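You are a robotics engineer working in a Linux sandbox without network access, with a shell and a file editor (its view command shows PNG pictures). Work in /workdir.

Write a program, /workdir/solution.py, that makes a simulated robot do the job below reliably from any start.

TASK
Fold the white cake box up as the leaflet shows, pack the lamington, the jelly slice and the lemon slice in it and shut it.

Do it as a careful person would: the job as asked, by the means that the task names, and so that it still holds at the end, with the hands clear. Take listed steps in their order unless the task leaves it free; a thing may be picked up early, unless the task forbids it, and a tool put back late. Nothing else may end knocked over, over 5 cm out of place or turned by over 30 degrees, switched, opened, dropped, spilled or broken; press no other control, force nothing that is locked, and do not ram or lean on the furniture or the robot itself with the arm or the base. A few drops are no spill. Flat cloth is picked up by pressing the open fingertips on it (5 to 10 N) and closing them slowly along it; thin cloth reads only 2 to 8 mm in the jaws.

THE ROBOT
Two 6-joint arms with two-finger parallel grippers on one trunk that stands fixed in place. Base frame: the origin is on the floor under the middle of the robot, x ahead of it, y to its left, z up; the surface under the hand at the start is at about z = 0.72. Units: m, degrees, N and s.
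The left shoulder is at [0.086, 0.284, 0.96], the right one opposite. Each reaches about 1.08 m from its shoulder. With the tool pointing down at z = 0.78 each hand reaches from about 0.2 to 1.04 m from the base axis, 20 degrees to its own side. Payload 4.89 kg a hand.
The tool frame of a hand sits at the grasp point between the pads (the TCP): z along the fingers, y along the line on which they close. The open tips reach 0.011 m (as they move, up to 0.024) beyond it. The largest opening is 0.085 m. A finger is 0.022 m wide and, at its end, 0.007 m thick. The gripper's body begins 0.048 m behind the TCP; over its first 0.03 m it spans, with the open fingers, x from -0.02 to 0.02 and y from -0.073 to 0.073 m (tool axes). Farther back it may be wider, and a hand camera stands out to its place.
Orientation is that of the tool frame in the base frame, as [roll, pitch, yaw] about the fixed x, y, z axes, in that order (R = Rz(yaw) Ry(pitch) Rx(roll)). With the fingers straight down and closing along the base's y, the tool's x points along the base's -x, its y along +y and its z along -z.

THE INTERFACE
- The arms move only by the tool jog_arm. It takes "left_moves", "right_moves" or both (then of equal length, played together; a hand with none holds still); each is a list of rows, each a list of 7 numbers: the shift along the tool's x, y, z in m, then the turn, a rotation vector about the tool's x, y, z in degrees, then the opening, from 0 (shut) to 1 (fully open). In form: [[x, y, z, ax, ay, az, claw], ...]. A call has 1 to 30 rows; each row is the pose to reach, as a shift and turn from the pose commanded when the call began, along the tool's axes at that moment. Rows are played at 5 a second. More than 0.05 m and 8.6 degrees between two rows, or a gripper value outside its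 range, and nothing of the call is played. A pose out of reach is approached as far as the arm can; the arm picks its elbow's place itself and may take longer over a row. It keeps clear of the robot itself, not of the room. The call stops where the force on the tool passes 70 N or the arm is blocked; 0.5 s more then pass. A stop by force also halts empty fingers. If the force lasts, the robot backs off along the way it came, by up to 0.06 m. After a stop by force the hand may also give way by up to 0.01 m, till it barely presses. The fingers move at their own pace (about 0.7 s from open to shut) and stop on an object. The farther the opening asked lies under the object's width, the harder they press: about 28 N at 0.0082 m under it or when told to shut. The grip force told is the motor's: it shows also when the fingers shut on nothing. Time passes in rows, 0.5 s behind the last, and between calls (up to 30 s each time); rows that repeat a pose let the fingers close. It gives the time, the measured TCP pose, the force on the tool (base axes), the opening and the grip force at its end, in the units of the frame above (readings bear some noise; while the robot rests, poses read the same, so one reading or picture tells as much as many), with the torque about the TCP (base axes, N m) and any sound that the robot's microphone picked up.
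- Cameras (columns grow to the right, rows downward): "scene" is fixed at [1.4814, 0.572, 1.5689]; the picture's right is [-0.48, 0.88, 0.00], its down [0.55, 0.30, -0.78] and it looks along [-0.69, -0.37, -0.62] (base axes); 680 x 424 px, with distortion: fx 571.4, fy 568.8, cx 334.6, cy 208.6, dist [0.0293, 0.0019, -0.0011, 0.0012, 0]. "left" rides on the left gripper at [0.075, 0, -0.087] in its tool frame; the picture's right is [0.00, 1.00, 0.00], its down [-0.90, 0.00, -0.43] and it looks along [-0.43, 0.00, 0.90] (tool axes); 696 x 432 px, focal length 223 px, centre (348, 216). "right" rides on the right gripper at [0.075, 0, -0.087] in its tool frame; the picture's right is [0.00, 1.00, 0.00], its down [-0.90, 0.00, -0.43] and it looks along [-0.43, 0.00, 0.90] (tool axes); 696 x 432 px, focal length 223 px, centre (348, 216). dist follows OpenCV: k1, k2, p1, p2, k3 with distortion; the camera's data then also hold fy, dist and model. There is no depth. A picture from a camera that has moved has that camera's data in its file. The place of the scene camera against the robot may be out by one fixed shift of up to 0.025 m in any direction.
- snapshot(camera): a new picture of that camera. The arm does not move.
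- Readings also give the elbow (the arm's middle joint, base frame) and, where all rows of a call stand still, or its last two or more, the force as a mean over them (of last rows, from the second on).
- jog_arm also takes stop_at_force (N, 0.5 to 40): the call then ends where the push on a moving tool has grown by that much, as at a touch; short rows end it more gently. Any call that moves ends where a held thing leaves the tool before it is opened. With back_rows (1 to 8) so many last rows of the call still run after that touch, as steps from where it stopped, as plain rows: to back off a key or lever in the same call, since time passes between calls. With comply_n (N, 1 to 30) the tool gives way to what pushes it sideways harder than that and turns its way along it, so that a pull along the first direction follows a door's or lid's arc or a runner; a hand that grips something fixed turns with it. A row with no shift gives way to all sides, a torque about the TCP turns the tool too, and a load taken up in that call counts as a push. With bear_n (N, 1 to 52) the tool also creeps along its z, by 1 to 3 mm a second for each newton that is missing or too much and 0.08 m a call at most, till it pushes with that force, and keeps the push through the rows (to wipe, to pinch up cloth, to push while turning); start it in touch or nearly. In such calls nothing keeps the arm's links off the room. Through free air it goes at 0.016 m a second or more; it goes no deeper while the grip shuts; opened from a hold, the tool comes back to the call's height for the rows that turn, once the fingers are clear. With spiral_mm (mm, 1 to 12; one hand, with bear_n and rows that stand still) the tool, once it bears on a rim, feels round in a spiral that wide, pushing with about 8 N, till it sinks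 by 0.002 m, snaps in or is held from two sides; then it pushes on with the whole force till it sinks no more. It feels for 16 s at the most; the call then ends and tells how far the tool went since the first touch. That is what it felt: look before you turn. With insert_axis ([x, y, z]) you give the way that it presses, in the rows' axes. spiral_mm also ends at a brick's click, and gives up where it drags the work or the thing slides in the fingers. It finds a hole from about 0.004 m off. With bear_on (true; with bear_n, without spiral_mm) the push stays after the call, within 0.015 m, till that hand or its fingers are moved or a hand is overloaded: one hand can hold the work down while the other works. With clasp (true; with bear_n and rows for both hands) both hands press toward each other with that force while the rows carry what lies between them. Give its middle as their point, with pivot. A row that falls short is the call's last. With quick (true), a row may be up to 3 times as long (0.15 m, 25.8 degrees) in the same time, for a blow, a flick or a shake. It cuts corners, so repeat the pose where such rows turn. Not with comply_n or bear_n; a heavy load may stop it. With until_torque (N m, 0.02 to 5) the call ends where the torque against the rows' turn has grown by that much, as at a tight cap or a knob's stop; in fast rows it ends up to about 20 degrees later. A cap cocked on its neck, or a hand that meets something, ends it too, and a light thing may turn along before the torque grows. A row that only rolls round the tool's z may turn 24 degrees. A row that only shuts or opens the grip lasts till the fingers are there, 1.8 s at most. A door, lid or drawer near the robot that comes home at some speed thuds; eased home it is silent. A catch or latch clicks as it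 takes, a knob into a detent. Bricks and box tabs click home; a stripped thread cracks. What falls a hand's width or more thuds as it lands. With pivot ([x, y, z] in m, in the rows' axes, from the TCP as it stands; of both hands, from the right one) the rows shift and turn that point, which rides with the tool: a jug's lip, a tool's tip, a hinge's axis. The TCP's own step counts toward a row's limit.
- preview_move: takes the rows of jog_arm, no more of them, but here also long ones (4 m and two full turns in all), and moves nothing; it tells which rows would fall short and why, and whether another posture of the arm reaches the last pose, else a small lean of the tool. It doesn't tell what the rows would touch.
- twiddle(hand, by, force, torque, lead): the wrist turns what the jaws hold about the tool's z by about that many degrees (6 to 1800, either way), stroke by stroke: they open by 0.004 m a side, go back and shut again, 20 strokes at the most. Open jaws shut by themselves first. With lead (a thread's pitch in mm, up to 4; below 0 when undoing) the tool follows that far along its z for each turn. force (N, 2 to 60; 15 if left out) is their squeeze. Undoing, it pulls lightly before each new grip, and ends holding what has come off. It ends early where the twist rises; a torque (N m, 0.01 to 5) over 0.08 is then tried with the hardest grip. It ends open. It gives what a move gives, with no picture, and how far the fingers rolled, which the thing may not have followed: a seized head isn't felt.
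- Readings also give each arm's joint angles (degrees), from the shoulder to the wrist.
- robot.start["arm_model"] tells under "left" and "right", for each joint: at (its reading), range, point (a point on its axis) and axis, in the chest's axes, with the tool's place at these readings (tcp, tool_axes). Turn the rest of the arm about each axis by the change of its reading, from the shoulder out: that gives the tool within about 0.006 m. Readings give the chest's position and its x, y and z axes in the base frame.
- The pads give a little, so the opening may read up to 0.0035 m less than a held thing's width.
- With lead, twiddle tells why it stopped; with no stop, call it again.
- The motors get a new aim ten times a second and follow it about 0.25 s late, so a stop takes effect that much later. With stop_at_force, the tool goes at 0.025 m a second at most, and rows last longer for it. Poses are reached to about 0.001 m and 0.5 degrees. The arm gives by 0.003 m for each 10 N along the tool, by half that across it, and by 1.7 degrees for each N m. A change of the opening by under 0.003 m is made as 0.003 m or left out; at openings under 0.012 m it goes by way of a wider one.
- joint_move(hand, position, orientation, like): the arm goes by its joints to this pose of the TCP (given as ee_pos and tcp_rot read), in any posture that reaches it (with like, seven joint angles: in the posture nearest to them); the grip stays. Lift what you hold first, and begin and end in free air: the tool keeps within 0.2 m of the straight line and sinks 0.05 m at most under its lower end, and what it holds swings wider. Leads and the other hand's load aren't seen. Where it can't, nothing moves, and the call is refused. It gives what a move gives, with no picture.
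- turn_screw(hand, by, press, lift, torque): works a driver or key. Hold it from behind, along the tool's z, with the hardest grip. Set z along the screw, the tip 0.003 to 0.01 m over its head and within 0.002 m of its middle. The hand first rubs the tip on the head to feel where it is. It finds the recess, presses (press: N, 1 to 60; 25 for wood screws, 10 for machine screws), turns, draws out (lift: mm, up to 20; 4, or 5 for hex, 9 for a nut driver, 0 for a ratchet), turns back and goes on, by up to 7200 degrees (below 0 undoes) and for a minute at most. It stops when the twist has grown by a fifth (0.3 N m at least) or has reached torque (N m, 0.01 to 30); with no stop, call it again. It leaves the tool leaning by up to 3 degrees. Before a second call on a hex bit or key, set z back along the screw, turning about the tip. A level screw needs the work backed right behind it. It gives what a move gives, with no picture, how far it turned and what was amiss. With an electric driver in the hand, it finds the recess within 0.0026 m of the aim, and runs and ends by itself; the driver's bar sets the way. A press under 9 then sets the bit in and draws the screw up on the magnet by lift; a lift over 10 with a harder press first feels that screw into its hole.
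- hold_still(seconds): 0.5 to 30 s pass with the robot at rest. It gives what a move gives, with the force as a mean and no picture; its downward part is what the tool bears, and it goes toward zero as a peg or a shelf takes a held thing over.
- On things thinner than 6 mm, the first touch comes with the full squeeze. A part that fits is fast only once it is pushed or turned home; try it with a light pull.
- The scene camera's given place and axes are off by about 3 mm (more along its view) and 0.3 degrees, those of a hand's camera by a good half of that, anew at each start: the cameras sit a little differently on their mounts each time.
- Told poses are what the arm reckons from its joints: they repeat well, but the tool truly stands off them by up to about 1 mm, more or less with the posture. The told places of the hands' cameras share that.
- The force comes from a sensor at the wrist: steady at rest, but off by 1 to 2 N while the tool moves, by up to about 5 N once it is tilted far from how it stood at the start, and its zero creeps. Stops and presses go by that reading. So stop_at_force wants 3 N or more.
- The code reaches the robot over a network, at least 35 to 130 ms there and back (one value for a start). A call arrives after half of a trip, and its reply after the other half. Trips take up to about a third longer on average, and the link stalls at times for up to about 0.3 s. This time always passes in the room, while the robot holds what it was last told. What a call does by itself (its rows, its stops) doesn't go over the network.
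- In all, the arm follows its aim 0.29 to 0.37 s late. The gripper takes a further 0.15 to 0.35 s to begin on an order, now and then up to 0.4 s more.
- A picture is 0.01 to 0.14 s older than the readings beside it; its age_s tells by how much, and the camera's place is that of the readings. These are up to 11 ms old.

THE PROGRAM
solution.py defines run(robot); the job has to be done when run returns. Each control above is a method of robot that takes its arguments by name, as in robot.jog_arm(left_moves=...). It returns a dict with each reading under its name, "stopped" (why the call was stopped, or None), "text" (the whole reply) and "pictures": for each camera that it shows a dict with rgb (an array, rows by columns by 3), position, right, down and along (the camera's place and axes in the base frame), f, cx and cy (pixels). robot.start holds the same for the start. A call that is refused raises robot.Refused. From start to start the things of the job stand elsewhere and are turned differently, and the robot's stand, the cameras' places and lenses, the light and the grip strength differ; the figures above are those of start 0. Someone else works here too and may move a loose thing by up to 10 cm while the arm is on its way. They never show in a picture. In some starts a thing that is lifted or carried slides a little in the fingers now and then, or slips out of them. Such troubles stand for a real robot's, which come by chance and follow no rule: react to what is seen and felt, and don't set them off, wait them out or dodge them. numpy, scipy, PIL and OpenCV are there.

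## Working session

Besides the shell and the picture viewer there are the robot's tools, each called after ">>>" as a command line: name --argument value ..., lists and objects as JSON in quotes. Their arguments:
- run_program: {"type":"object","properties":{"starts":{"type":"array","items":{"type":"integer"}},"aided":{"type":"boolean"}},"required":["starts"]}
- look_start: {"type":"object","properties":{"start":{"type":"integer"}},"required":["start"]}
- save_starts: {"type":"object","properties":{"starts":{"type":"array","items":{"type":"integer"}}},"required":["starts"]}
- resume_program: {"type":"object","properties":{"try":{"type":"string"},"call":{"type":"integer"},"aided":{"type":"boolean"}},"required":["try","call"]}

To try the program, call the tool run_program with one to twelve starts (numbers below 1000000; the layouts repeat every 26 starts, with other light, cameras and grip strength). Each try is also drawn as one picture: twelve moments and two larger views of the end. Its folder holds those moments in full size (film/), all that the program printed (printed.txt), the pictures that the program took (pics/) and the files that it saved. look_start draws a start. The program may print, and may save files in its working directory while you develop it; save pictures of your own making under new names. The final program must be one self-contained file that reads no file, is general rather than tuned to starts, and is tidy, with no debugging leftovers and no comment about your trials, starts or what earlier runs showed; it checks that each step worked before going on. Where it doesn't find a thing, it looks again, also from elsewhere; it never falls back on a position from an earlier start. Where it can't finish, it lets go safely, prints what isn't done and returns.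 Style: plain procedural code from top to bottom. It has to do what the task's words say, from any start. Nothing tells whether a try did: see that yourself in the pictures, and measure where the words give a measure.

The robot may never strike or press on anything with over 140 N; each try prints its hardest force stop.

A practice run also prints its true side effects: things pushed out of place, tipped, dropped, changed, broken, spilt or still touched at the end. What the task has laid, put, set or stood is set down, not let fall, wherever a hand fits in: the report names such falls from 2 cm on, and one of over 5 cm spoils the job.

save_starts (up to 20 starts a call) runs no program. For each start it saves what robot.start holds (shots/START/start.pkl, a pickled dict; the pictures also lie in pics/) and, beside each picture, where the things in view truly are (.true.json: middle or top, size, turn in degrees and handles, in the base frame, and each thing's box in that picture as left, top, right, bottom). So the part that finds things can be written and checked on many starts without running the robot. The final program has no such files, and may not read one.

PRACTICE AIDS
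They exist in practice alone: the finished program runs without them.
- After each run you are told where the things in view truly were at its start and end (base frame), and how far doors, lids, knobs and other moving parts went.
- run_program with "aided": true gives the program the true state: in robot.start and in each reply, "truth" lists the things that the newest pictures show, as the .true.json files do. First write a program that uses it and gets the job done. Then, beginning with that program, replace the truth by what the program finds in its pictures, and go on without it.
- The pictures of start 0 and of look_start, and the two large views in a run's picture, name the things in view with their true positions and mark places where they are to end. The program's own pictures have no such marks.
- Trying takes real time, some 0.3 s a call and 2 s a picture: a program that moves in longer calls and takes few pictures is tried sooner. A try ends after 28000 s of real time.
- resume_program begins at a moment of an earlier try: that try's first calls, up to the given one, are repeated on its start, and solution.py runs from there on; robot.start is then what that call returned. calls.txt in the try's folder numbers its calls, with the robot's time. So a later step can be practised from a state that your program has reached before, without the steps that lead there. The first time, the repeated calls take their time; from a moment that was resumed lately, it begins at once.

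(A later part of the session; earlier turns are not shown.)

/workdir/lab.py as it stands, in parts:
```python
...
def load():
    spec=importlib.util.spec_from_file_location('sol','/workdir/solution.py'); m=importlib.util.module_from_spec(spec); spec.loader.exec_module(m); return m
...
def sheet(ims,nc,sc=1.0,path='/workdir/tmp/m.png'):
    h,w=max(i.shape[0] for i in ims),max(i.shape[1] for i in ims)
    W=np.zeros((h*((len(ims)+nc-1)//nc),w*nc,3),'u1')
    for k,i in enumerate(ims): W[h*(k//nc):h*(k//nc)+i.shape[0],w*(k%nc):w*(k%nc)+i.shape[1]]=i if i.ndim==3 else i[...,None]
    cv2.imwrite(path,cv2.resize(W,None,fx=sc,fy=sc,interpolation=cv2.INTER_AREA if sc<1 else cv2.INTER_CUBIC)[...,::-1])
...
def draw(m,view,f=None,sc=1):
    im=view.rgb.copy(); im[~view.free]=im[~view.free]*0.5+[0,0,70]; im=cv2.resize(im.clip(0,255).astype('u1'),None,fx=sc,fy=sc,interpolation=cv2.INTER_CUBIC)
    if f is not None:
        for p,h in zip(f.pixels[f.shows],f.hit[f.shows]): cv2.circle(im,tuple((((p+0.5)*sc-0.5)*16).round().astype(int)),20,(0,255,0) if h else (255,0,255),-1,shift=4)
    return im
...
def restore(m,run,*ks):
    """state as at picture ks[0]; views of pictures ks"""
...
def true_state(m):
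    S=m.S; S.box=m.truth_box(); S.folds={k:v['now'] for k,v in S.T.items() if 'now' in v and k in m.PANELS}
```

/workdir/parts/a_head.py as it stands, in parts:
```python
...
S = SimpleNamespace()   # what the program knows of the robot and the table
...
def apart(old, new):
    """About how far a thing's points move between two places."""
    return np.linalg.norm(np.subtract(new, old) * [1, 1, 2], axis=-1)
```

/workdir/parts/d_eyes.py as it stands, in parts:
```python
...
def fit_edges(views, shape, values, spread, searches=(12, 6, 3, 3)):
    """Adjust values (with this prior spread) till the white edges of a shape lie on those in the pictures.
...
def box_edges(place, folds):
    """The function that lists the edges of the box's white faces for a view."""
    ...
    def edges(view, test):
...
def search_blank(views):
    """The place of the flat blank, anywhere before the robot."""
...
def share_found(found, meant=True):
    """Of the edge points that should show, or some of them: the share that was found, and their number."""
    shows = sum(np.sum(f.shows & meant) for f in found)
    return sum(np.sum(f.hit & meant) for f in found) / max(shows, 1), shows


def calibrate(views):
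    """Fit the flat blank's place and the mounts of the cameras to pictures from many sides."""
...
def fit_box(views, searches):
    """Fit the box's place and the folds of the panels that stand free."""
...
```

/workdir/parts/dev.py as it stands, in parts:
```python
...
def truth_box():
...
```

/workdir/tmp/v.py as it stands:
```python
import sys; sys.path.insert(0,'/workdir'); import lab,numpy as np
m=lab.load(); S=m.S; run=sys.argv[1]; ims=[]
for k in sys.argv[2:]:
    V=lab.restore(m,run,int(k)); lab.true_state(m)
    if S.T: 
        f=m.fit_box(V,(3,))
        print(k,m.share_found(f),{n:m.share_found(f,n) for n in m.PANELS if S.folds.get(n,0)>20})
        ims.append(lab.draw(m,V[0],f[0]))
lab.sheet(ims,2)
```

```bash
cd /workdir && cut -c1-190 runs/038_start0/printed.txt | grep -v "  edge\|travel dip [0-4]" | head -128
```

```text
392 CHECKPOINT front wall 167
392 front wall choice 19 left 90 hold [-56.  -6.  30.] 225.0 [ -9. -20.]
398   see#51 lr   0.90/214 err(-1.5,1.0,0.0) 
406   see#52 l   0.98/97 err(-1.4,0.8,-0.1) 
415   lifted True [10.2  0.9  3.4] box(-0.6,0.7,0.0) IW=22 LBE=86 LFE=85 LS=81 RBE=87 RFE=88 RS=79 WT=16
433   creased [163.7   0.   12.3] [-0.4  0.5  0.1] 65 box(0.1,0.8,0.0) IW=10 LBE=86 LFE=85 LS=81 RBE=87 RFE=88 RS=79 WT=83
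443   lifted True [4.8 0.9 0.2] box(0.3,1.0,-0.0) FW=41 IW=10 LBE=86 LFE=85 LS=81 RBE=87 RFE=88 RS=79 WT=88
   >> ['stopped in row 22 (left hand): the held thing left the tool; the commanded pose is now the measured one']
456   roll [88.6 -0.5 30.5] [ 1.9 -0.8  1.2] 36 box(0.6,1.1,0.0) FW=90 IW=34 LBE=86 LFE=90 LS=90 RBE=87 RFE=91 RS=90 WT=97
459   pinch [88.5 -0.2 12.3] [-1.8 -1.1  0.6] 43 box(0.6,1.1,0.0) FW=90 IW=41 LBE=86 LFE=90 LS=90 RBE=87 RFE=90 RS=90 WT=98
   >> ['stopped in row 4 (left hand): the held thing left the tool; the commanded pose is now the measured one']
461   pinch [88.7  0.3  4.9] [ 0.6  1.1 -0.1] 36 box(0.6,1.1,0.0) FW=89 IW=50 LBE=86 LFE=90 LS=90 RBE=87 RFE=90 RS=90 WT=98
   >> ['stopped in row 3 (left hand): the held thing left the tool; the commanded pose is now the measured one']
464   pinch [89.   0.4  4.8] [-2.  -1.6 -1.1] 27 box(0.6,1.1,0.0) FW=89 IW=63 LBE=86 LFE=90 LS=90 RBE=87 RFE=90 RS=90 WT=97
466   pinch [89.6  0.5  4.8] [-5.5 -0.3 -1.5] 23 box(0.8,1.2,-0.1) FW=89 IW=80 LBE=86 LFE=90 LS=90 RBE=87 RFE=90 RS=90 WT=85
468   pinch [89.2  0.9  6.9] [-1.2 -1.  -7.6] 11 box(1.5,1.2,-0.0) FW=90 IW=108 LBE=86 LFE=90 LS=90 RBE=87 RFE=90 RS=90 WT=70
470   pinch [89.2  0.7  7.3] [ 3.2 -0.7 -7.8] 9 box(1.4,1.4,0.2) FW=90 IW=108 LBE=86 LFE=90 LS=90 RBE=87 RFE=90 RS=89 WT=72
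   >> ['heard: click, click']
484   see#53 l front wall  0.96/171 own 1.00/29 lead 62 = 90 err(0.3,0.7,0.1) FW=90/90
484 CHECKPOINT left wing 207
484 left wing choice 18 left (90, 20) hold [-268.  -40.   30.] 180.0 [-30. -11.]
490   see#55 lr   0.91/155 err(1.2,1.4,0.2) 
498   see#56 l   0.99/67 err(1.3,1.2,0.2) 
506   lifted True [ 2.2 11.1  2.4] box(1.1,0.8,0.4) FW=90? IW=96 LBE=86 LFE=90 LS=89 LW=38 RBE=87 RFE=90? RS=89 WT=83?
520   pushed [-0.1  2.6  2.1] box(1.1,0.8,0.4) FW=90? IW=96 LBE=86 LFE=90 LS=89 LW=160 RBE=87 RFE=90? RS=89 WT=83?
530   see#57 r left wing  0.79/193 own 0.80/20 lead 8 = 94 err(0.7,-0.7,0.2) LW=94/94
530 CHECKPOINT right wing 227
530 right wing choice 7 left (90, 12) hold [-268.   40.   30.] 360.0 [-30. -11.]
550   see#59 lr   0.64/171 err(-0.3,-2.8,-0.8) 
550   see#59 lr  SEARCH 0.63/171 err(-0.4,-3.1,-0.8) 
571   see#60 r   0.85/136 err(-0.1,-0.8,0.0) 
571 right wing choice 7 left (90, 12) hold [-268.   40.   30.] 360.0 [-30. -11.]
592   see#62 lr   0.61/172 err(-0.3,-2.7,-0.8) 
592   see#62 lr  SEARCH 0.60/172 err(-0.3,-2.9,-0.8) 
612   see#63 r   0.85/136 err(-0.2,-1.0,0.0) 
612 right wing choice 7 left (90, 12) hold [-268.   40.   30.] 360.0 [-30. -11.]
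633   see#65 lr   0.64/172 err(-0.2,-2.6,-0.8) 
633   see#65 lr  SEARCH 0.63/172 err(-0.2,-2.8,-0.8) 
654   see#66 r   0.72/136 err(1.1,-0.7,0.0) LBE=90/86 RBE=90/87
654 right wing choice 7 left (90, 12) hold [-268.   40.   30.] 360.0 [-30. -11.]
675   see#68 lr   0.60/172 err(-0.2,-3.0,-0.8) 
675   see#68 lr  SEARCH 0.60/172 err(-0.2,-3.0,-0.8) 
696   see#69 r   0.85/136 err(0.0,-0.7,0.0) 
right wing: the box could not be held down
698   see#70 r right wing  0.78/166 own 1.00/20 lead 12 = -3 err(-0.1,1.0,0.3) RW=-3/0
698 CHECKPOINT right wing 273
698 right wing choice 7 left (90, 12) hold [-268.   40.   30.] 360.0 [-30. -11.]
719   see#72 lr   0.70/172 err(-0.2,-2.7,-0.7) RW=-4/0
727   see#73 l   0.97/76 err(0.8,2.9,0.1) 
736   lifted True [ 1.2 -8.2  0.5] box(1.2,5.0,0.4) FW=90? IW=96? LBE=86 LFE=90? LS=89 LW=94 RBE=87 RFE=90 RS=89 RW=37 WT=83?
750   pushed [-1.2 -0.6  4.2] box(1.5,6.6,0.8) FW=90? IW=96 LBE=86 LFE=90? LS=89 LW=94 RBE=87 RFE=90 RS=89 RW=156 WT=83?
780   see#74 r right wing  0.74/215 own 1.00/20 lead 11 = 91 err(-0.4,-1.3,-0.3) RW=91/91
780 CHECKPOINT flap 301
780 flap choice 21 right (90, 20) hold [-150.   -0.   27.] 45.0 [0. 0.]
785   see#76 lr   0.88/150 err(-0.4,1.0,0.1) 
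793   see#77 r   0.99/73 err(-0.2,-1.2,-0.3) RBE=90/87
800   lifted True [-11.   -1.8   3.9] box(1.6,-1.9,-0.3) flap=37 FW=90? IW=96 LBE=86 LFE=90? LS=89 LW=94 RBE=87 RFE=90? RS=89 RW=91 WT=83
811   pushed [-4.6  1.9  0.4] box(1.6,-1.9,-0.3) flap=118 FW=90? IW=96 LBE=86 LFE=90? LS=89 LW=94 RBE=87 RFE=90? RS=89 RW=91 WT=83
822   see#78 r flap  0.73/187 own 0.96/25 lead 17 = 63 err(-1.7,-1.2,-0.3) flap=63/66
822 CHECKPOINT back wall 321
822 back wall choice 9 left 90 hold [ 30. -13.  30.] 270.0 [ 12. -30.]
826   see#80 lr   0.80/331 err(-1.1,0.5,-0.3) flap=63/66 LW=90/94
834   see#81 l   0.99/138 err(-0.3,1.8,0.0) 
848   raise [-2.9  0.6 -5.3] 3.3 box(-0.0,1.5,0.4) BW=87 flap=45 FW=90 IW=96 LBE=86? LFE=90 LS=89 LW=94? lid=7 RBE=89 RFE=90 RS=89 RW=91? WT=83
867   see#82 l back wall  0.80/187 own 0.96/55 lead 43 = 36 err(1.6,2.2,0.1) BW=36/36 LBE=90/86
867 CHECKPOINT cakes 342
867 lamington 23 left layout 0 lean -12 skew 0 tilt 0
878   see#83 lamington [946.5 122.5 -33.5] base 10 score 0.98 err [-0.5  1.5 -0.5] z [0.73, 0.756] tilt 0
886   grip 34.3 3.2 [0.1 0.5 0.7]
895   see#84 l   0.97/75 err(0.1,0.1,-0.0) 
902   set down None [-0.  -0.6 -0.3] 0.0
906   see#85 lamington [674.4 119.8 -68.5] base 3.0 score 0.64 err [ 0.6 -2.8  0.5] z [0.723, 0.749] tilt 0
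911   see#87 lamington [675.4 116.8 -69.5] base 3.0 score 0.75 err [-0.4  0.2  1.5] z [0.723, 0.749] tilt 0
915   see#89 lamington [675.4 115.8 -69.5] base 3.0 score 0.79 err [-0.4  1.2  1.5] z [0.723, 0.749] tilt 0
915 CHECKPOINT cakes 366
915 jelly slice 23 left layout 0 lean -12 skew 0 tilt 0
919   see#90 jelly slice [900.   64.  -41.5] base 10 score 0.91 err [0.  1.  0.5] z [0.73, 0.755] tilt 0
927   grip 34.8 3.2 [ 0.  -0.4  0.4]
933   see#91 l   0.96/52 err(-0.4,1.6,0.2) 
940   set down None [-1.  -0.9 -1.3] 0.0
944   see#92 jelly slice [595.1 147.3  21.5] base 3.0 score 0.98 err [-0.1  0.7  0.5] z [0.723, 0.748] tilt 0
944 CHECKPOINT cakes 380
944 lemon slice 31 left layout 0 lean -12 skew 0 tilt 0
951   see#93 lemon slice [854.5   5.  -36.5] base 10 score 1.00 err [-0.5  1.   0.5] z [0.73, 0.753] tilt 0
958   grip 34.8 3.0 [0.5 0.4 0.7]
969   see#94 l   0.83/76 err(0.5,0.9,0.1) 
976   set down stopped in row 5 (left hand): the force on the tool changed by as much as was asked; the commanded pose now lies on the row's line, as far along as the tool got [-0.2  0.2  0.
980   see#95 lemon slice [616.4  90.   21.5] base 3.0 score 0.98 err [-0.4  1.  -0.5] z [0.723, 0.746] tilt 0
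980 CHECKPOINT lid 395
980 lid choice 1 left (-90, -24) hold [ 96. -76.  79.] 180.0 [ 21. -31.]
987   see#97 lr   0.82/319 err(1.4,2.1,0.0) 
993   see#98 l   0.84/188 err(1.0,1.8,0.4) IW=98/94 RBE=90/87 RW=88/91
1006   over [-0.3 -0.2  0.8] box(1.8,2.0,0.1) BW=35? flap=64 FW=89 IW=90 LBE=86? LFE=90 LS=89 LW=94 lid=55 RBE=89? RFE=90? RS=89 RW=91 WT=90
1011   tuck [ 0.7 -2.5 -0.1] box(1.7,1.7,0.2) BW=35? flap=104 FW=89 IW=90 LBE=86? LFE=90 LS=89 LW=93 lid=81 RBE=89? RFE=90? RS=89 RW=90 WT=90
1018   down [-0.  -1.1  0.6] box(1.7,1.7,0.2) BW=35? flap=86 FW=90 IW=90 LBE=86? LFE=90 LS=89 LW=93 lid=93 RBE=89? RFE=90? RS=89 RW=90 WT=90
1031   see#99 l lid  0.88/128 own 0.95/20 lead 24 = 83 err(-1.0,1.3,-0.2) IW=98/90 lid=83/93 WT=82/90
1031 CHECKPOINT lid 415
1031 lid choice 3 left (-90, -24) hold [ 96. -76.  79.] 180.0 [ 21. -31.]
1038   see#101 lr   0.79/245 err(0.3,-0.1,-0.1) IW=98/90 WT=82/90
1044   see#102 l   0.93/94 err(-0.3,0.1,0.0) IW=98/90 WT=82/90
1047   over [-0.1 -0.1  0.3] box(-0.1,-0.1,0.2) BW=88? flap=86 FW=89 IW=90 LBE=90? LFE=90? LS=89 LW=92 lid=93 RBE=90 RFE=90? RS=89 RW=90 WT=90
1052   tuck [-1.5 -1.9 -0.3] box(-0.1,-0.1,0.2) BW=88? flap=86 FW=90 IW=90 LBE=90 LFE=90? LS=89 LW=92 lid=93 RBE=90? RFE=90? RS=89 RW=90 WT=90
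1061   down [ 0.5 -0.9  1.1] box(-0.1,-0.1,0.2) BW=88? flap=85 FW=90 IW=89 LBE=90 LFE=90? LS=90 LW=92 lid=94 RBE=90? RFE=90? RS=90 RW=90 WT=91
1080   see#103 l lid  0.92/130 own 0.94/18 lead 22 = 82 err(-0.7,1.9,-0.4) IW=98/89 lid=82/94 WT=82/91
1080 CHECKPOINT lid 436
1080 lid choice 3 left (-90, -24) hold [ 96. -76.  79.] 180.0 [ 22. -31.]
1088   see#105 lr   0.62/219 err(0.1,-0.0,0.1) IW=98/89 lid=80/94 WT=82/91
1088   see#105 lr  SEARCH 0.43/250 err(0.1,12.5,0.0) IW=98/89 lid=81/94 WT=82/91
1095   see#106 l   0.78/131 err(-0.9,3.2,0.1) IW=98/89 lid=82/94 WT=82/91
1095 lid choice 3 left (-90, -24) hold [ 96. -76.  79.] 180.0 [ 21. -31.]
1102   see#108 lr   0.66/221 err(0.1,-0.1,0.1) IW=98/89 lid=81/94 WT=82/91
1102   see#108 lr  SEARCH 0.57/248 err(0.1,-25.9,0.4) IW=98/89 lid=81/94 WT=82/91
1110   see#109 l   0.80/141 err(-0.7,0.0,0.1) IW=98/89 lid=82/94 WT=82/91
1110 lid choice 3 left (-90, -24) hold [ 96. -76.  79.] 180.0 [ 21. -31.]
1116   see#111 lr   0.66/217 err(-0.2,0.1,0.1) IW=98/89 lid=82/94 WT=82/91
1116   see#111 lr  SEARCH 0.26/302 err(4.7,17.8,10.2) IW=98/89 lid=83/94 WT=82/91
1124   see#112 l   0.83/141 err(-0.4,-1.9,0.1) IW=98/89 lid=82/94 WT=82/91
1124 lid choice 3 left (-90, -24) hold [ 96. -76.  79.] 180.0 [ 21. -31.]
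1131   see#114 lr   0.65/214 err(0.0,0.2,0.1) IW=98/89 lid=81/94 WT=82/91
1131   see#114 lr  SEARCH 0.29/302 err(5.6,15.2,10.0) IW=98/89 lid=83/94 WT=82/91
1138   see#115 l   0.83/138 err(-0.6,-2.0,0.1) IW=98/89 lid=82/94 WT=82/91
lid: the box could not be held down
1140   see#116 l lid  0.72/135 own 0.27/22 lead 35 = 92 err(-0.1,0.1,0.1) IW=98/89 lid=92/94 WT=82/91
1140   see#116 l lid SEARCH 0.72/135 own 0.27/22 lead 30 = 92 err(-0.1,0.1,0.1) IW=98/89 lid=92/94 WT=82/91
1140   see#118 ls lid  0.77/305 own 0.64/47 lead 32 = 92 err(-0.1,-0.0,0.1) IW=98/89 lid=92/94 WT=82/91
1140   see#118 ls lid SEARCH 0.77/311 own 0.64/47 lead 32 = 92 err(-0.1,-0.0,0.1) IW=98/89 lid=92/94 WT=82/91
1148   see#119 l lid  0.76/104 own 0.00/0 lead 21 = 93 err(-0.6,-1.6,0.1) IW=98/89 lid=93/94 WT=82/91
The box is folded, packed and shut.
```

View /workdir/runs/038_start0/film.png

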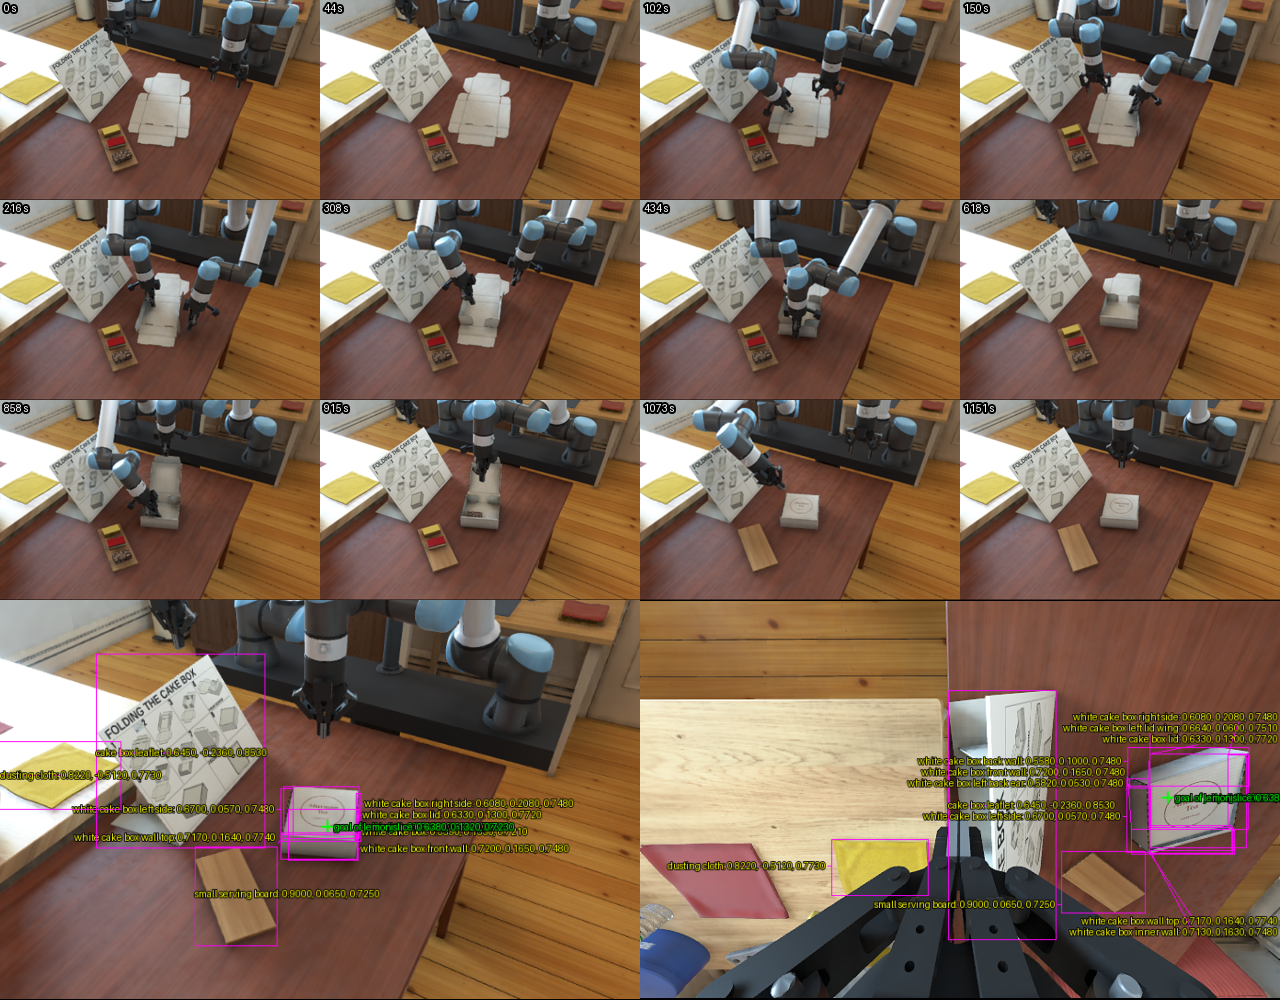

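```bash
cd /workdir && OMP_NUM_THREADS=1 python3 tmp/v.py 038_start0 58 59 99 103 116 119
```

```text
Traceback (most recent call last):
  File "/workdir/tmp/v.py", line 7, in <module>
    print(k,m.share_found(f),{n:m.share_found(f,n) for n in m.PANELS if S.folds.get(n,0)>20})
                                ~~~~~~~~~~~~~^^^^^
  File "/workdir/solution.py", line 765, in share_found
    shows = sum(np.sum(f.shows & meant) for f in found)
  File "/workdir/solution.py", line 765, in <genexpr>
    shows = sum(np.sum(f.shows & meant) for f in found)
                       ~~~~~~~~^~~~~~~
TypeError: ufunc 'bitwise_and' not supported for the input types, and the inputs could not be safely coerced to any supported types according to the casting rule ''safe''
```

View /workdir/tmp/m.png

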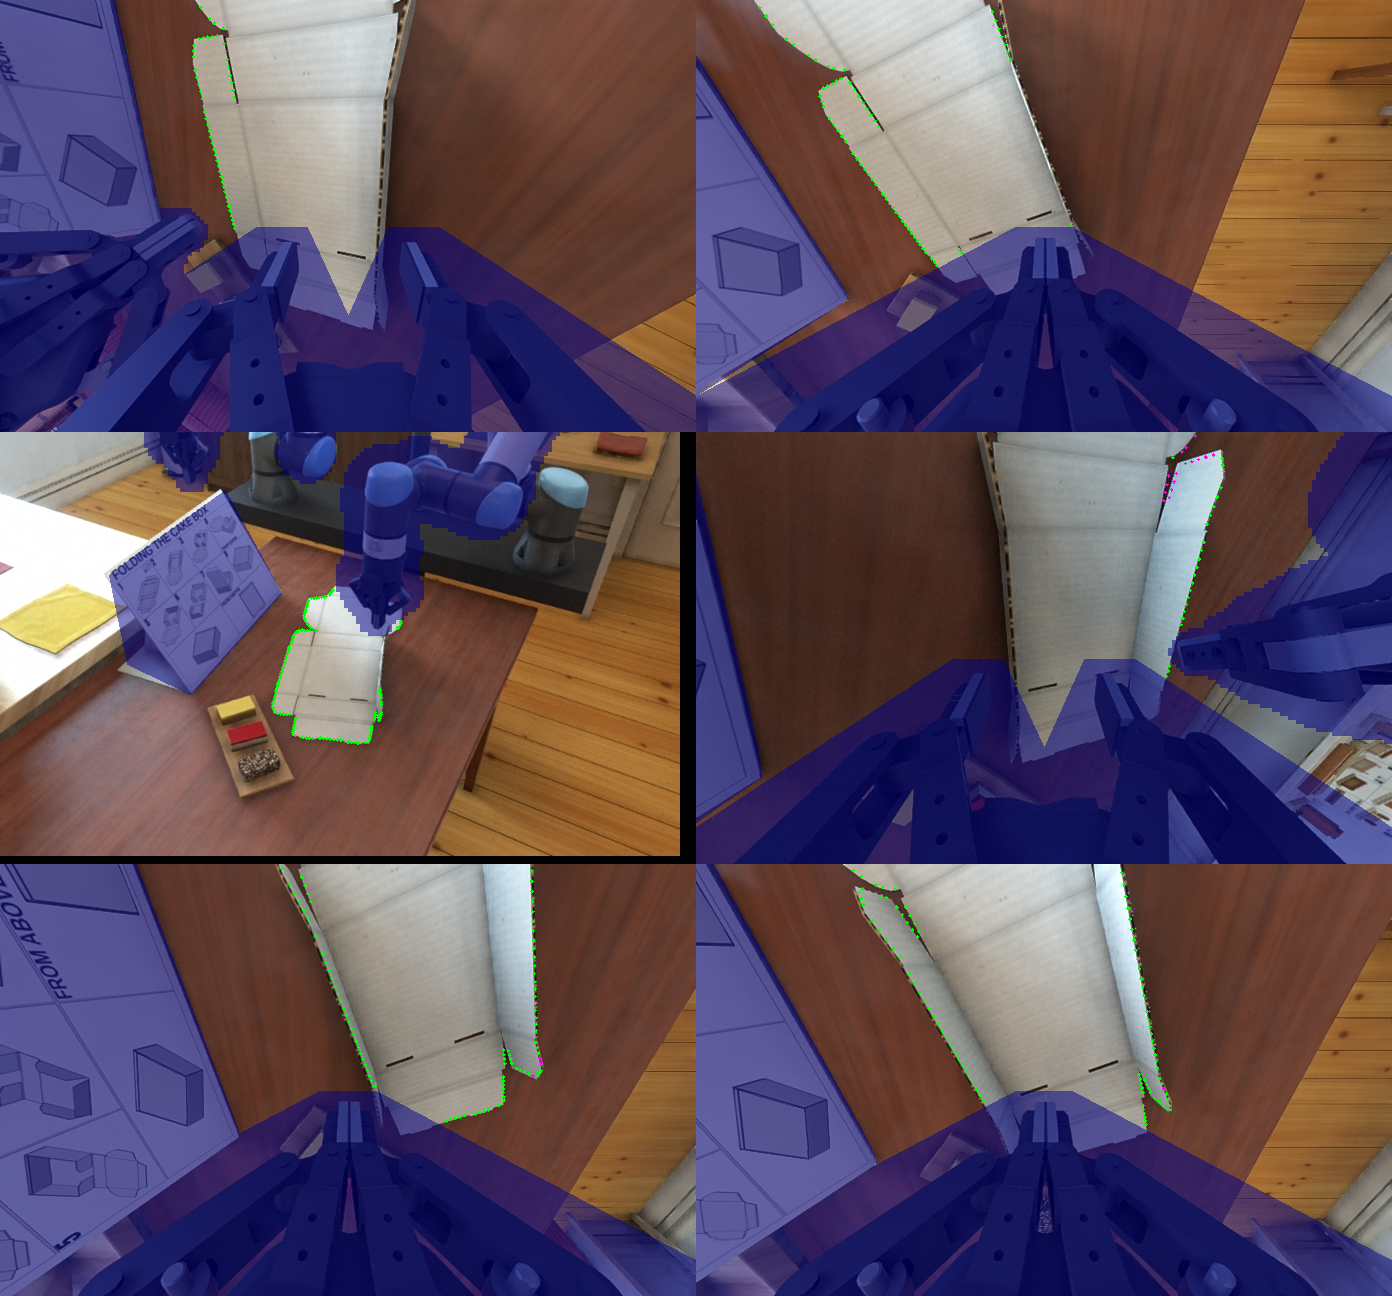

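```bash
cd /workdir && cat > tmp/v.py <<'EOF'
import sys; sys.path.insert(0,'/workdir'); import lab,numpy as np
m=lab.load(); S=m.S; run=sys.argv[1]; ims=[]
for k in sys.argv[2:]:
    V=lab.restore(m,run,int(k))
    if 'box' in S.T: lab.true_state(m)
    f=m.fit_edges(V,lambda v:m.box_edges(S.box,S.folds),[0.],[1.],(5,))[1]; o=f[0].offsets[f[0].shows]
    print(k,V[0].camera,m.share_found(f),'offsets',np.nanpercentile(o,[10,50,90]),'nan',np.isnan(o).sum(),{c:v.round(2) for c,v in S.mounts.items() if c==V[0].camera})
    ims.append(lab.draw(m,V[0],f[0]))
lab.sheet(ims,2)
EOF
OMP_NUM_THREADS=1 python3 tmp/v.py 038_start0 58 59 99 103 116 119
```

```text
58 left (np.float64(0.7875), np.int64(80)) offsets [-2.   0.6  1.3] nan 0 {'left': array([-0. , -1. , -1.6, -0. , -0.2, -0.1])}
59 right (np.float64(0.2988505747126437), np.int64(87)) offsets [-3.2 -0.1  2.2] nan 0 {'right': array([-1.4, -0.6,  1.5,  0.1,  0.1,  0. ])}
99 left (np.float64(0.6814814814814815), np.int64(135)) offsets [-2.1 -1.2  0.6] nan 7 {'left': array([-0. , -1. , -1.6, -0. , -0.2, -0.1])}
103 left (np.float64(0.5909090909090909), np.int64(132)) offsets [-2.2 -1.1  1.3] nan 10 {'left': array([-0. , -1. , -1.6, -0. , -0.2, -0.1])}
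116 left (np.float64(0.5042735042735043), np.int64(117)) offsets [-1.9 -1.4 -0.3] nan 10 {'left': array([-0. , -1. , -1.6, -0. , -0.2, -0.1])}
119 left (np.float64(0.20388349514563106), np.int64(103)) offsets [-3.  -2.2  0.5] nan 10 {'left': array([-0. , -1. , -1.6, -0. , -0.2, -0.1])}
```

View /workdir/tmp/m.png

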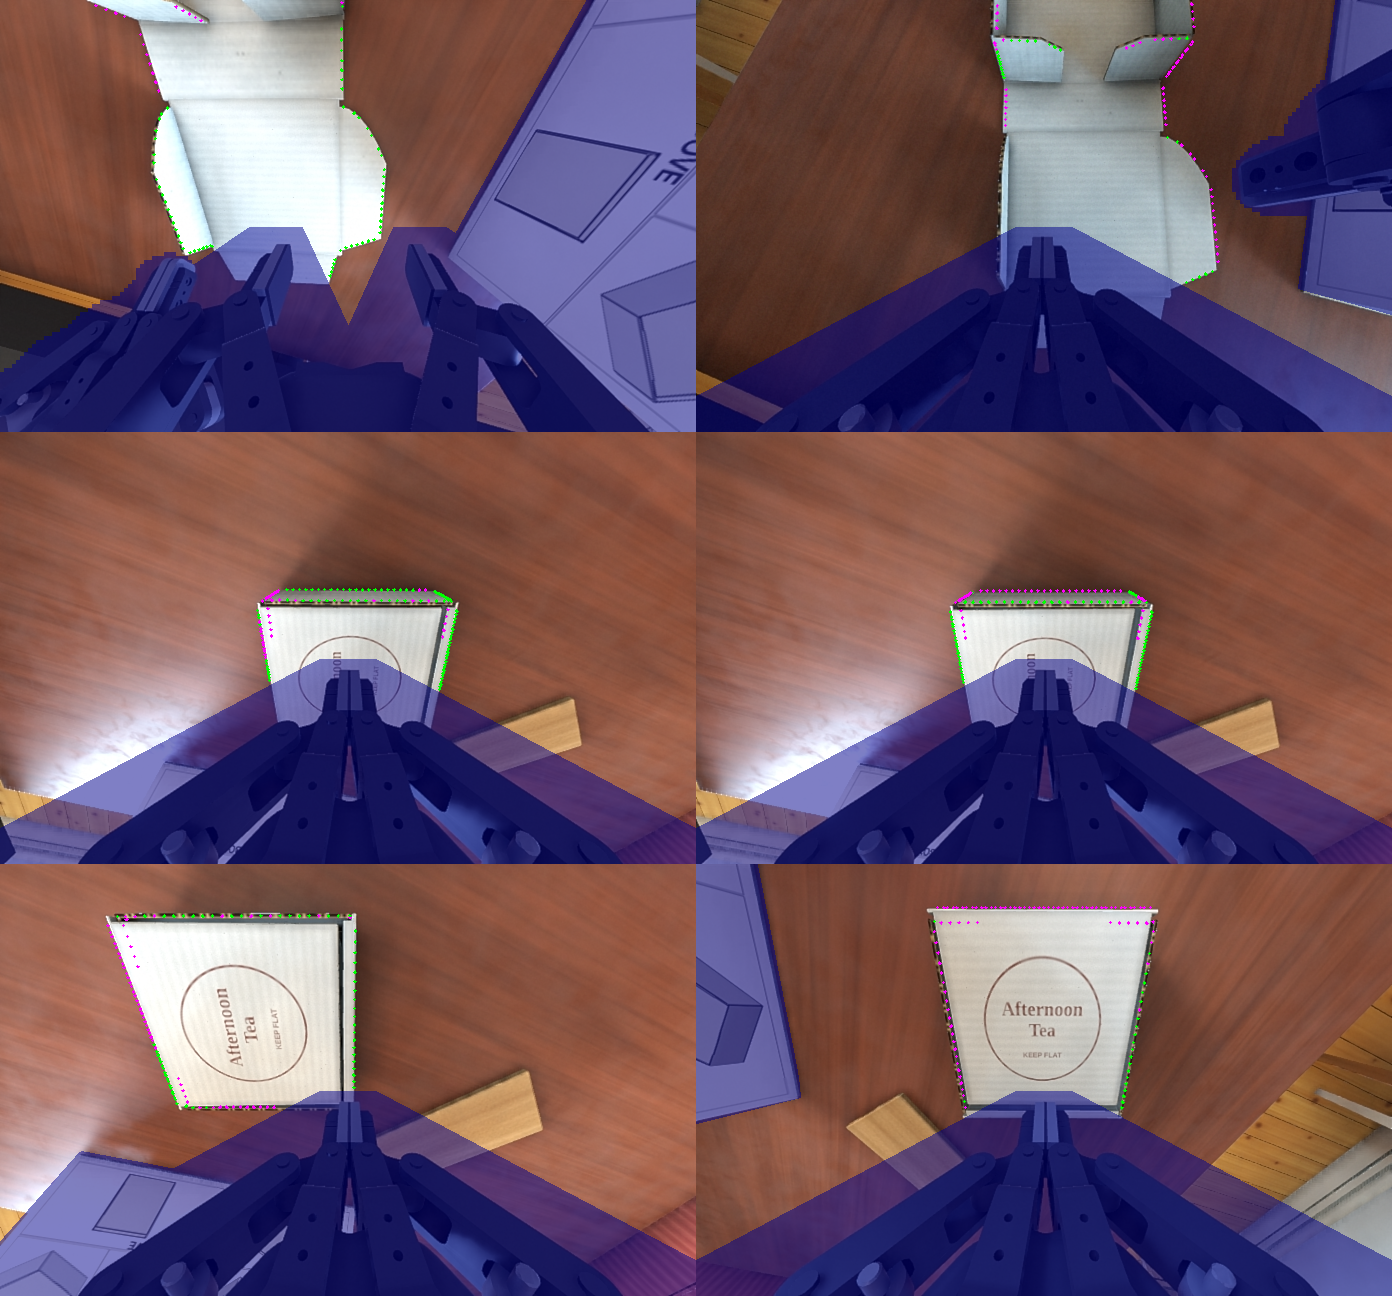

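```bash
cd /workdir && cat > tmp/cal.py <<'EOF'
import sys; sys.path.insert(0,'/workdir'); import lab,numpy as np
m=lab.load(); S=m.S
items=[('037_start0',k) for k in range(19,51) if k!=25]+[('038_start0',k) for k in list(range(51,60))+list(range(72,83))+[84,91,94,96,97,98,99,119]]
for cam in m.HANDS:
    V=[]
    for run,k in items:
        v=lab.restore(m,run,k)[0]
        if v.camera!=cam: continue
        lab.true_state(m); v.edges=m.box_edges(S.box,S.folds); v.k=k; v.lean=np.hypot(*S.pose[cam][4:6]); V.append(v)
    m0=S.mounts[cam].copy()
    def mk(b):
        def e(view,test):
            p,o,s=view.edges(view,True if not hasattr(view,'o') else test)
            if o is not None: view.o=o
            return p+view.o[:,1]*b*np.linalg.norm(p-view.position,axis=1,keepdims=True)/223,o,s
        return e
    def shape(x): S.mounts[cam]=x[:6]; return mk(x[6])
    for nm,x0,sp in (('as run',[*m0,0],[1e-3]*7),('fit',[*m0,0],[3,3,3,.5,.5,.5,1e-3]),('fit+bloom',[*m0,0],[3,3,3,.5,.5,.5,1])):
        x,f=m.fit_edges(V,shape,x0,sp,(6,4,4)); o=np.concatenate([q.offsets[q.shows] for q in f])
        print(cam,nm,[round(float(a),2) for a in x],'med',np.nanmedian(abs(o)).round(2),'90',np.nanpercentile(abs(o),90).round(2))
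        print('   ',' '.join(f"{v.k}:{np.nanmedian(abs(q.offsets[q.shows])):.1f}" for v,q in zip(V,f)))
EOF
OMP_NUM_THREADS=1 python3 tmp/cal.py
```

```text
left as run [-0.04, -1.04, -1.64, -0.02, -0.17, -0.09, -0.0] med 0.91 90 2.1
    19:0.4 20:0.5 21:0.3 26:0.2 28:0.3 30:2.2 33:0.6 34:1.2 36:1.2 38:1.2 40:1.5 42:0.5 44:0.5 45:0.9 46:1.6 49:0.6 50:1.1 52:1.1 53:0.8 54:0.8 56:0.8 58:1.1 73:1.9 75:1.0 79:0.7 81:0.9 82:1.3 84:0.9 91:1.1 94:1.9 96:1.3 98:0.9 99:1.3 119:2.2
left fit [-0.62, -2.11, -2.41, -0.09, -0.05, -0.19, -0.0] med 0.67 90 1.98
    19:0.2 20:0.4 21:1.1 26:0.3 28:0.4 30:0.6 33:1.2 34:0.8 36:0.9 38:0.6 40:0.8 42:0.5 44:0.5 45:1.2 46:0.9 49:0.9 50:0.5 52:0.6 53:0.3 54:0.9 56:0.9 58:0.7 73:1.8 75:0.8 79:0.5 81:0.5 82:0.7 84:0.9 91:1.2 94:0.5 96:0.7 98:1.1 99:0.7 119:0.4
left fit+bloom [-0.94, -2.38, -1.48, -0.12, -0.02, -0.18, -0.37] med 0.63 90 2.0
    19:0.3 20:0.6 21:0.8 26:0.3 28:0.5 30:0.7 33:1.0 34:0.4 36:0.5 38:0.8 40:1.0 42:0.4 44:0.3 45:1.5 46:0.6 49:0.9 50:0.5 52:0.5 53:0.4 54:0.9 56:0.6 58:0.9 73:2.0 75:0.7 79:0.3 81:0.5 82:0.6 84:0.8 91:1.4 94:0.2 96:0.7 98:0.9 99:0.8 119:0.6
right as run [-1.44, -0.63, 1.49, 0.1, 0.09, 0.02, -0.0] med 0.94 90 2.69
    22:0.9 23:0.3 24:0.4 27:0.6 29:0.3 31:1.6 32:1.9 35:0.6 37:0.9 39:2.7 41:2.6 43:1.0 47:0.8 48:0.4 51:1.5 55:1.0 57:1.2 59:2.2 72:2.3 74:1.0 76:0.6 77:0.4 78:0.9 80:1.4 97:1.4
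right fit [0.92, -1.37, 1.37, -0.1, -0.13, 0.05, 0.0] med 0.55 90 1.76
    22:0.4 23:0.6 24:0.3 27:0.2 29:0.2 31:0.3 32:0.2 35:0.3 37:0.3 39:1.1 41:1.0 43:0.4 47:0.6 48:0.4 51:0.4 55:0.6 57:0.9 59:1.2 72:1.2 74:0.5 76:0.7 77:0.6 78:0.7 80:1.4 97:1.3
right fit+bloom [0.85, -1.31, 1.19, -0.1, -0.12, 0.05, 0.09] med 0.56 90 1.76
    22:0.4 23:0.6 24:0.3 27:0.2 29:0.2 31:0.3 32:0.3 35:0.4 37:0.3 39:1.1 41:1.0 43:0.4 47:0.6 48:0.4 51:0.4 55:0.6 57:0.9 59:1.2 72:1.2 74:0.6 76:0.6 77:0.6 78:0.7 80:1.3 97:1.3
```

```bash
cd /workdir && cat > tmp/cal2.py <<'EOF'
import sys; sys.path.insert(0,'/workdir'); import lab,numpy as np
m=lab.load(); S=m.S
items=[('037_start0',k) for k in range(26,51)]+[('038_start0',k) for k in list(range(51,60))+list(range(72,83))+[84,91,94,96,97,98]]
T=[]
for run,k in items:
    v=lab.restore(m,run,k)[0]; lab.true_state(m); T.append((k,v,S.box.copy(),dict(S.folds)))
def evaluate():
    E={'left':[],'right':[]}
    for k,v,b,f in T:
        S.box,S.folds=b.copy(),dict(f); m.fit_box([v],(6,4,3)); E[v.camera].append(m.apart(b,S.box))
    return {c:(np.sqrt(np.mean(np.square(e))).round(2),np.max(e).round(2)) for c,e in E.items()}
for nm,ks in (('low',[*range(19,26)]),('low+survey',[*range(10,26)]),('low+26',[*range(19,29)]),('all',[*range(10,29)])):
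    V=[lab.restore(m,'037_start0',k)[0] for k in ks]; lab.restore(m,'037_start0',25)
    f=m.calibrate(V); print(nm,m.share_found(f),[S.mounts[c].round(2).tolist() for c in m.HANDS]); print('    ',evaluate())
S.mounts.update(left=np.array([-0.62, -2.11, -2.41, -0.09, -0.05, -0.19]),right=np.array([0.92, -1.37, 1.37, -0.1, -0.13, 0.05])); print('oracle',evaluate())
S.mounts.update(left=np.zeros(6),right=np.zeros(6)); print('none',evaluate())
EOF
OMP_NUM_THREADS=1 python3 tmp/cal2.py; head -3 runs/037_start0/printed.txt | cut -c1-150; grep -c snapshot runs/037_start0/calls.txt; head -42 runs/037_start0/calls.txt | awk '{printf "%s:%s ", $2, substr($4,1,1)}'
```

```text
low (np.float64(0.9589189189189189), np.int64(925)) [[-0.04, -1.04, -1.64, -0.02, -0.17, -0.09], [-1.44, -0.63, 1.49, 0.1, 0.08, 0.02]]
     {'left': (np.float64(1.86), np.float64(3.22)), 'right': (np.float64(1.87), np.float64(2.98))}
low+survey (np.float64(0.9843587069864442), np.int64(1918)) [[-0.05, -0.76, -1.64, 0.07, -0.17, -0.11], [-0.44, 0.28, 1.8, 0.21, -0.05, 0.04]]
     {'left': (np.float64(1.79), np.float64(2.92)), 'right': (np.float64(1.59), np.float64(2.57))}
low+26 (np.float64(0.9559800664451827), np.int64(1204)) [[0.75, -0.19, -1.29, 0.02, -0.23, -0.12], [0.62, -0.4, 1.73, 0.04, -0.08, -0.0]]
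     {'left': (np.float64(2.38), np.float64(3.55)), 'right': (np.float64(1.25), np.float64(2.21))}
all (np.float64(0.9786557674841053), np.int64(2202)) [[-0.05, -0.57, -1.59, 0.1, -0.18, -0.09], [-0.09, -0.23, 1.67, 0.14, -0.05, 0.02]]
     {'left': (np.float64(1.83), np.float64(3.0)), 'right': (np.float64(1.38), np.float64(2.29))}
oracle {'left': (np.float64(1.41), np.float64(2.22)), 'right': (np.float64(1.13), np.float64(2.27))}
none {'left': (np.float64(2.89), np.float64(4.25)), 'right': (np.float64(1.88), np.float64(3.5))}
44 survey 1.0 1007 221 1.0 [np.float64(0.99), np.float64(1.0), np.float64(0.99)] [630.  128.9  20.6] [ 646.5 -235.2   95.6] [[180.0, 1350.0], [-340.0,
64   see#19 l   1.00/130 err(-0.2,0.7,0.1) 
68   see#20 l   1.00/89 err(0.2,1.0,0.1) 
135
1.6:j 3.9:j 3.9:s 4.0:s 7.7:j 7.8:s 7.9:s 13.8:j 13.8:s 13.9:s 17.6:j 17.6:s 17.7:s 20.4:j 20.4:s 29.4:j 29.4:s 29.5:s 34.2:j 34.2:s 34.3:s 38.0:j 38.0:s 38.1:s 40.6:j 40.6:s 40.7:s 44.4:j 44.4:s 64.1:j 64.1:s 67.8:j 67.9:s 71.6:j 71.6:s 77.0:j 77.1:s 80.8:j 80.8:s 84.5:j 84.6:s 88.6:j 
```

```bash
cd /workdir && cat > tmp/sv.py <<'EOF'
import sys; sys.path.insert(0,'/workdir'); import lab,numpy as np
m=lab.load(); S=m.S; run=sys.argv[1]; a=int(sys.argv[2])
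V=[lab.restore(m,run,k)[0] for k in range(a,a+9)]
S.box=m.search_blank(V); print(S.box, m.truth_box()); f=m.calibrate(V); print(m.share_found(f),S.box,S.mounts)
lab.sheet([lab.draw(m,v,q) for v,q in zip(V,f)],3,0.66)
EOF
OMP_NUM_THREADS=1 python3 tmp/sv.py 037_start0 1
```

```text
[ 500.   85. -160.] [630.  129.4  20.7]
(np.float64(0.34679802955665023), np.int64(1015)) [ 493.3   73.2 -156.3] {'left': array([-0.7, -0.3, -2.2,  0.1, -0.1, -0. ]), 'right': array([-0.7, -0.5,  0.7,  0.1, -0.1,  0. ]), 'scene': array([-2.8, -8.9, -1.2,  0.1, -0. , -0. ])}
```

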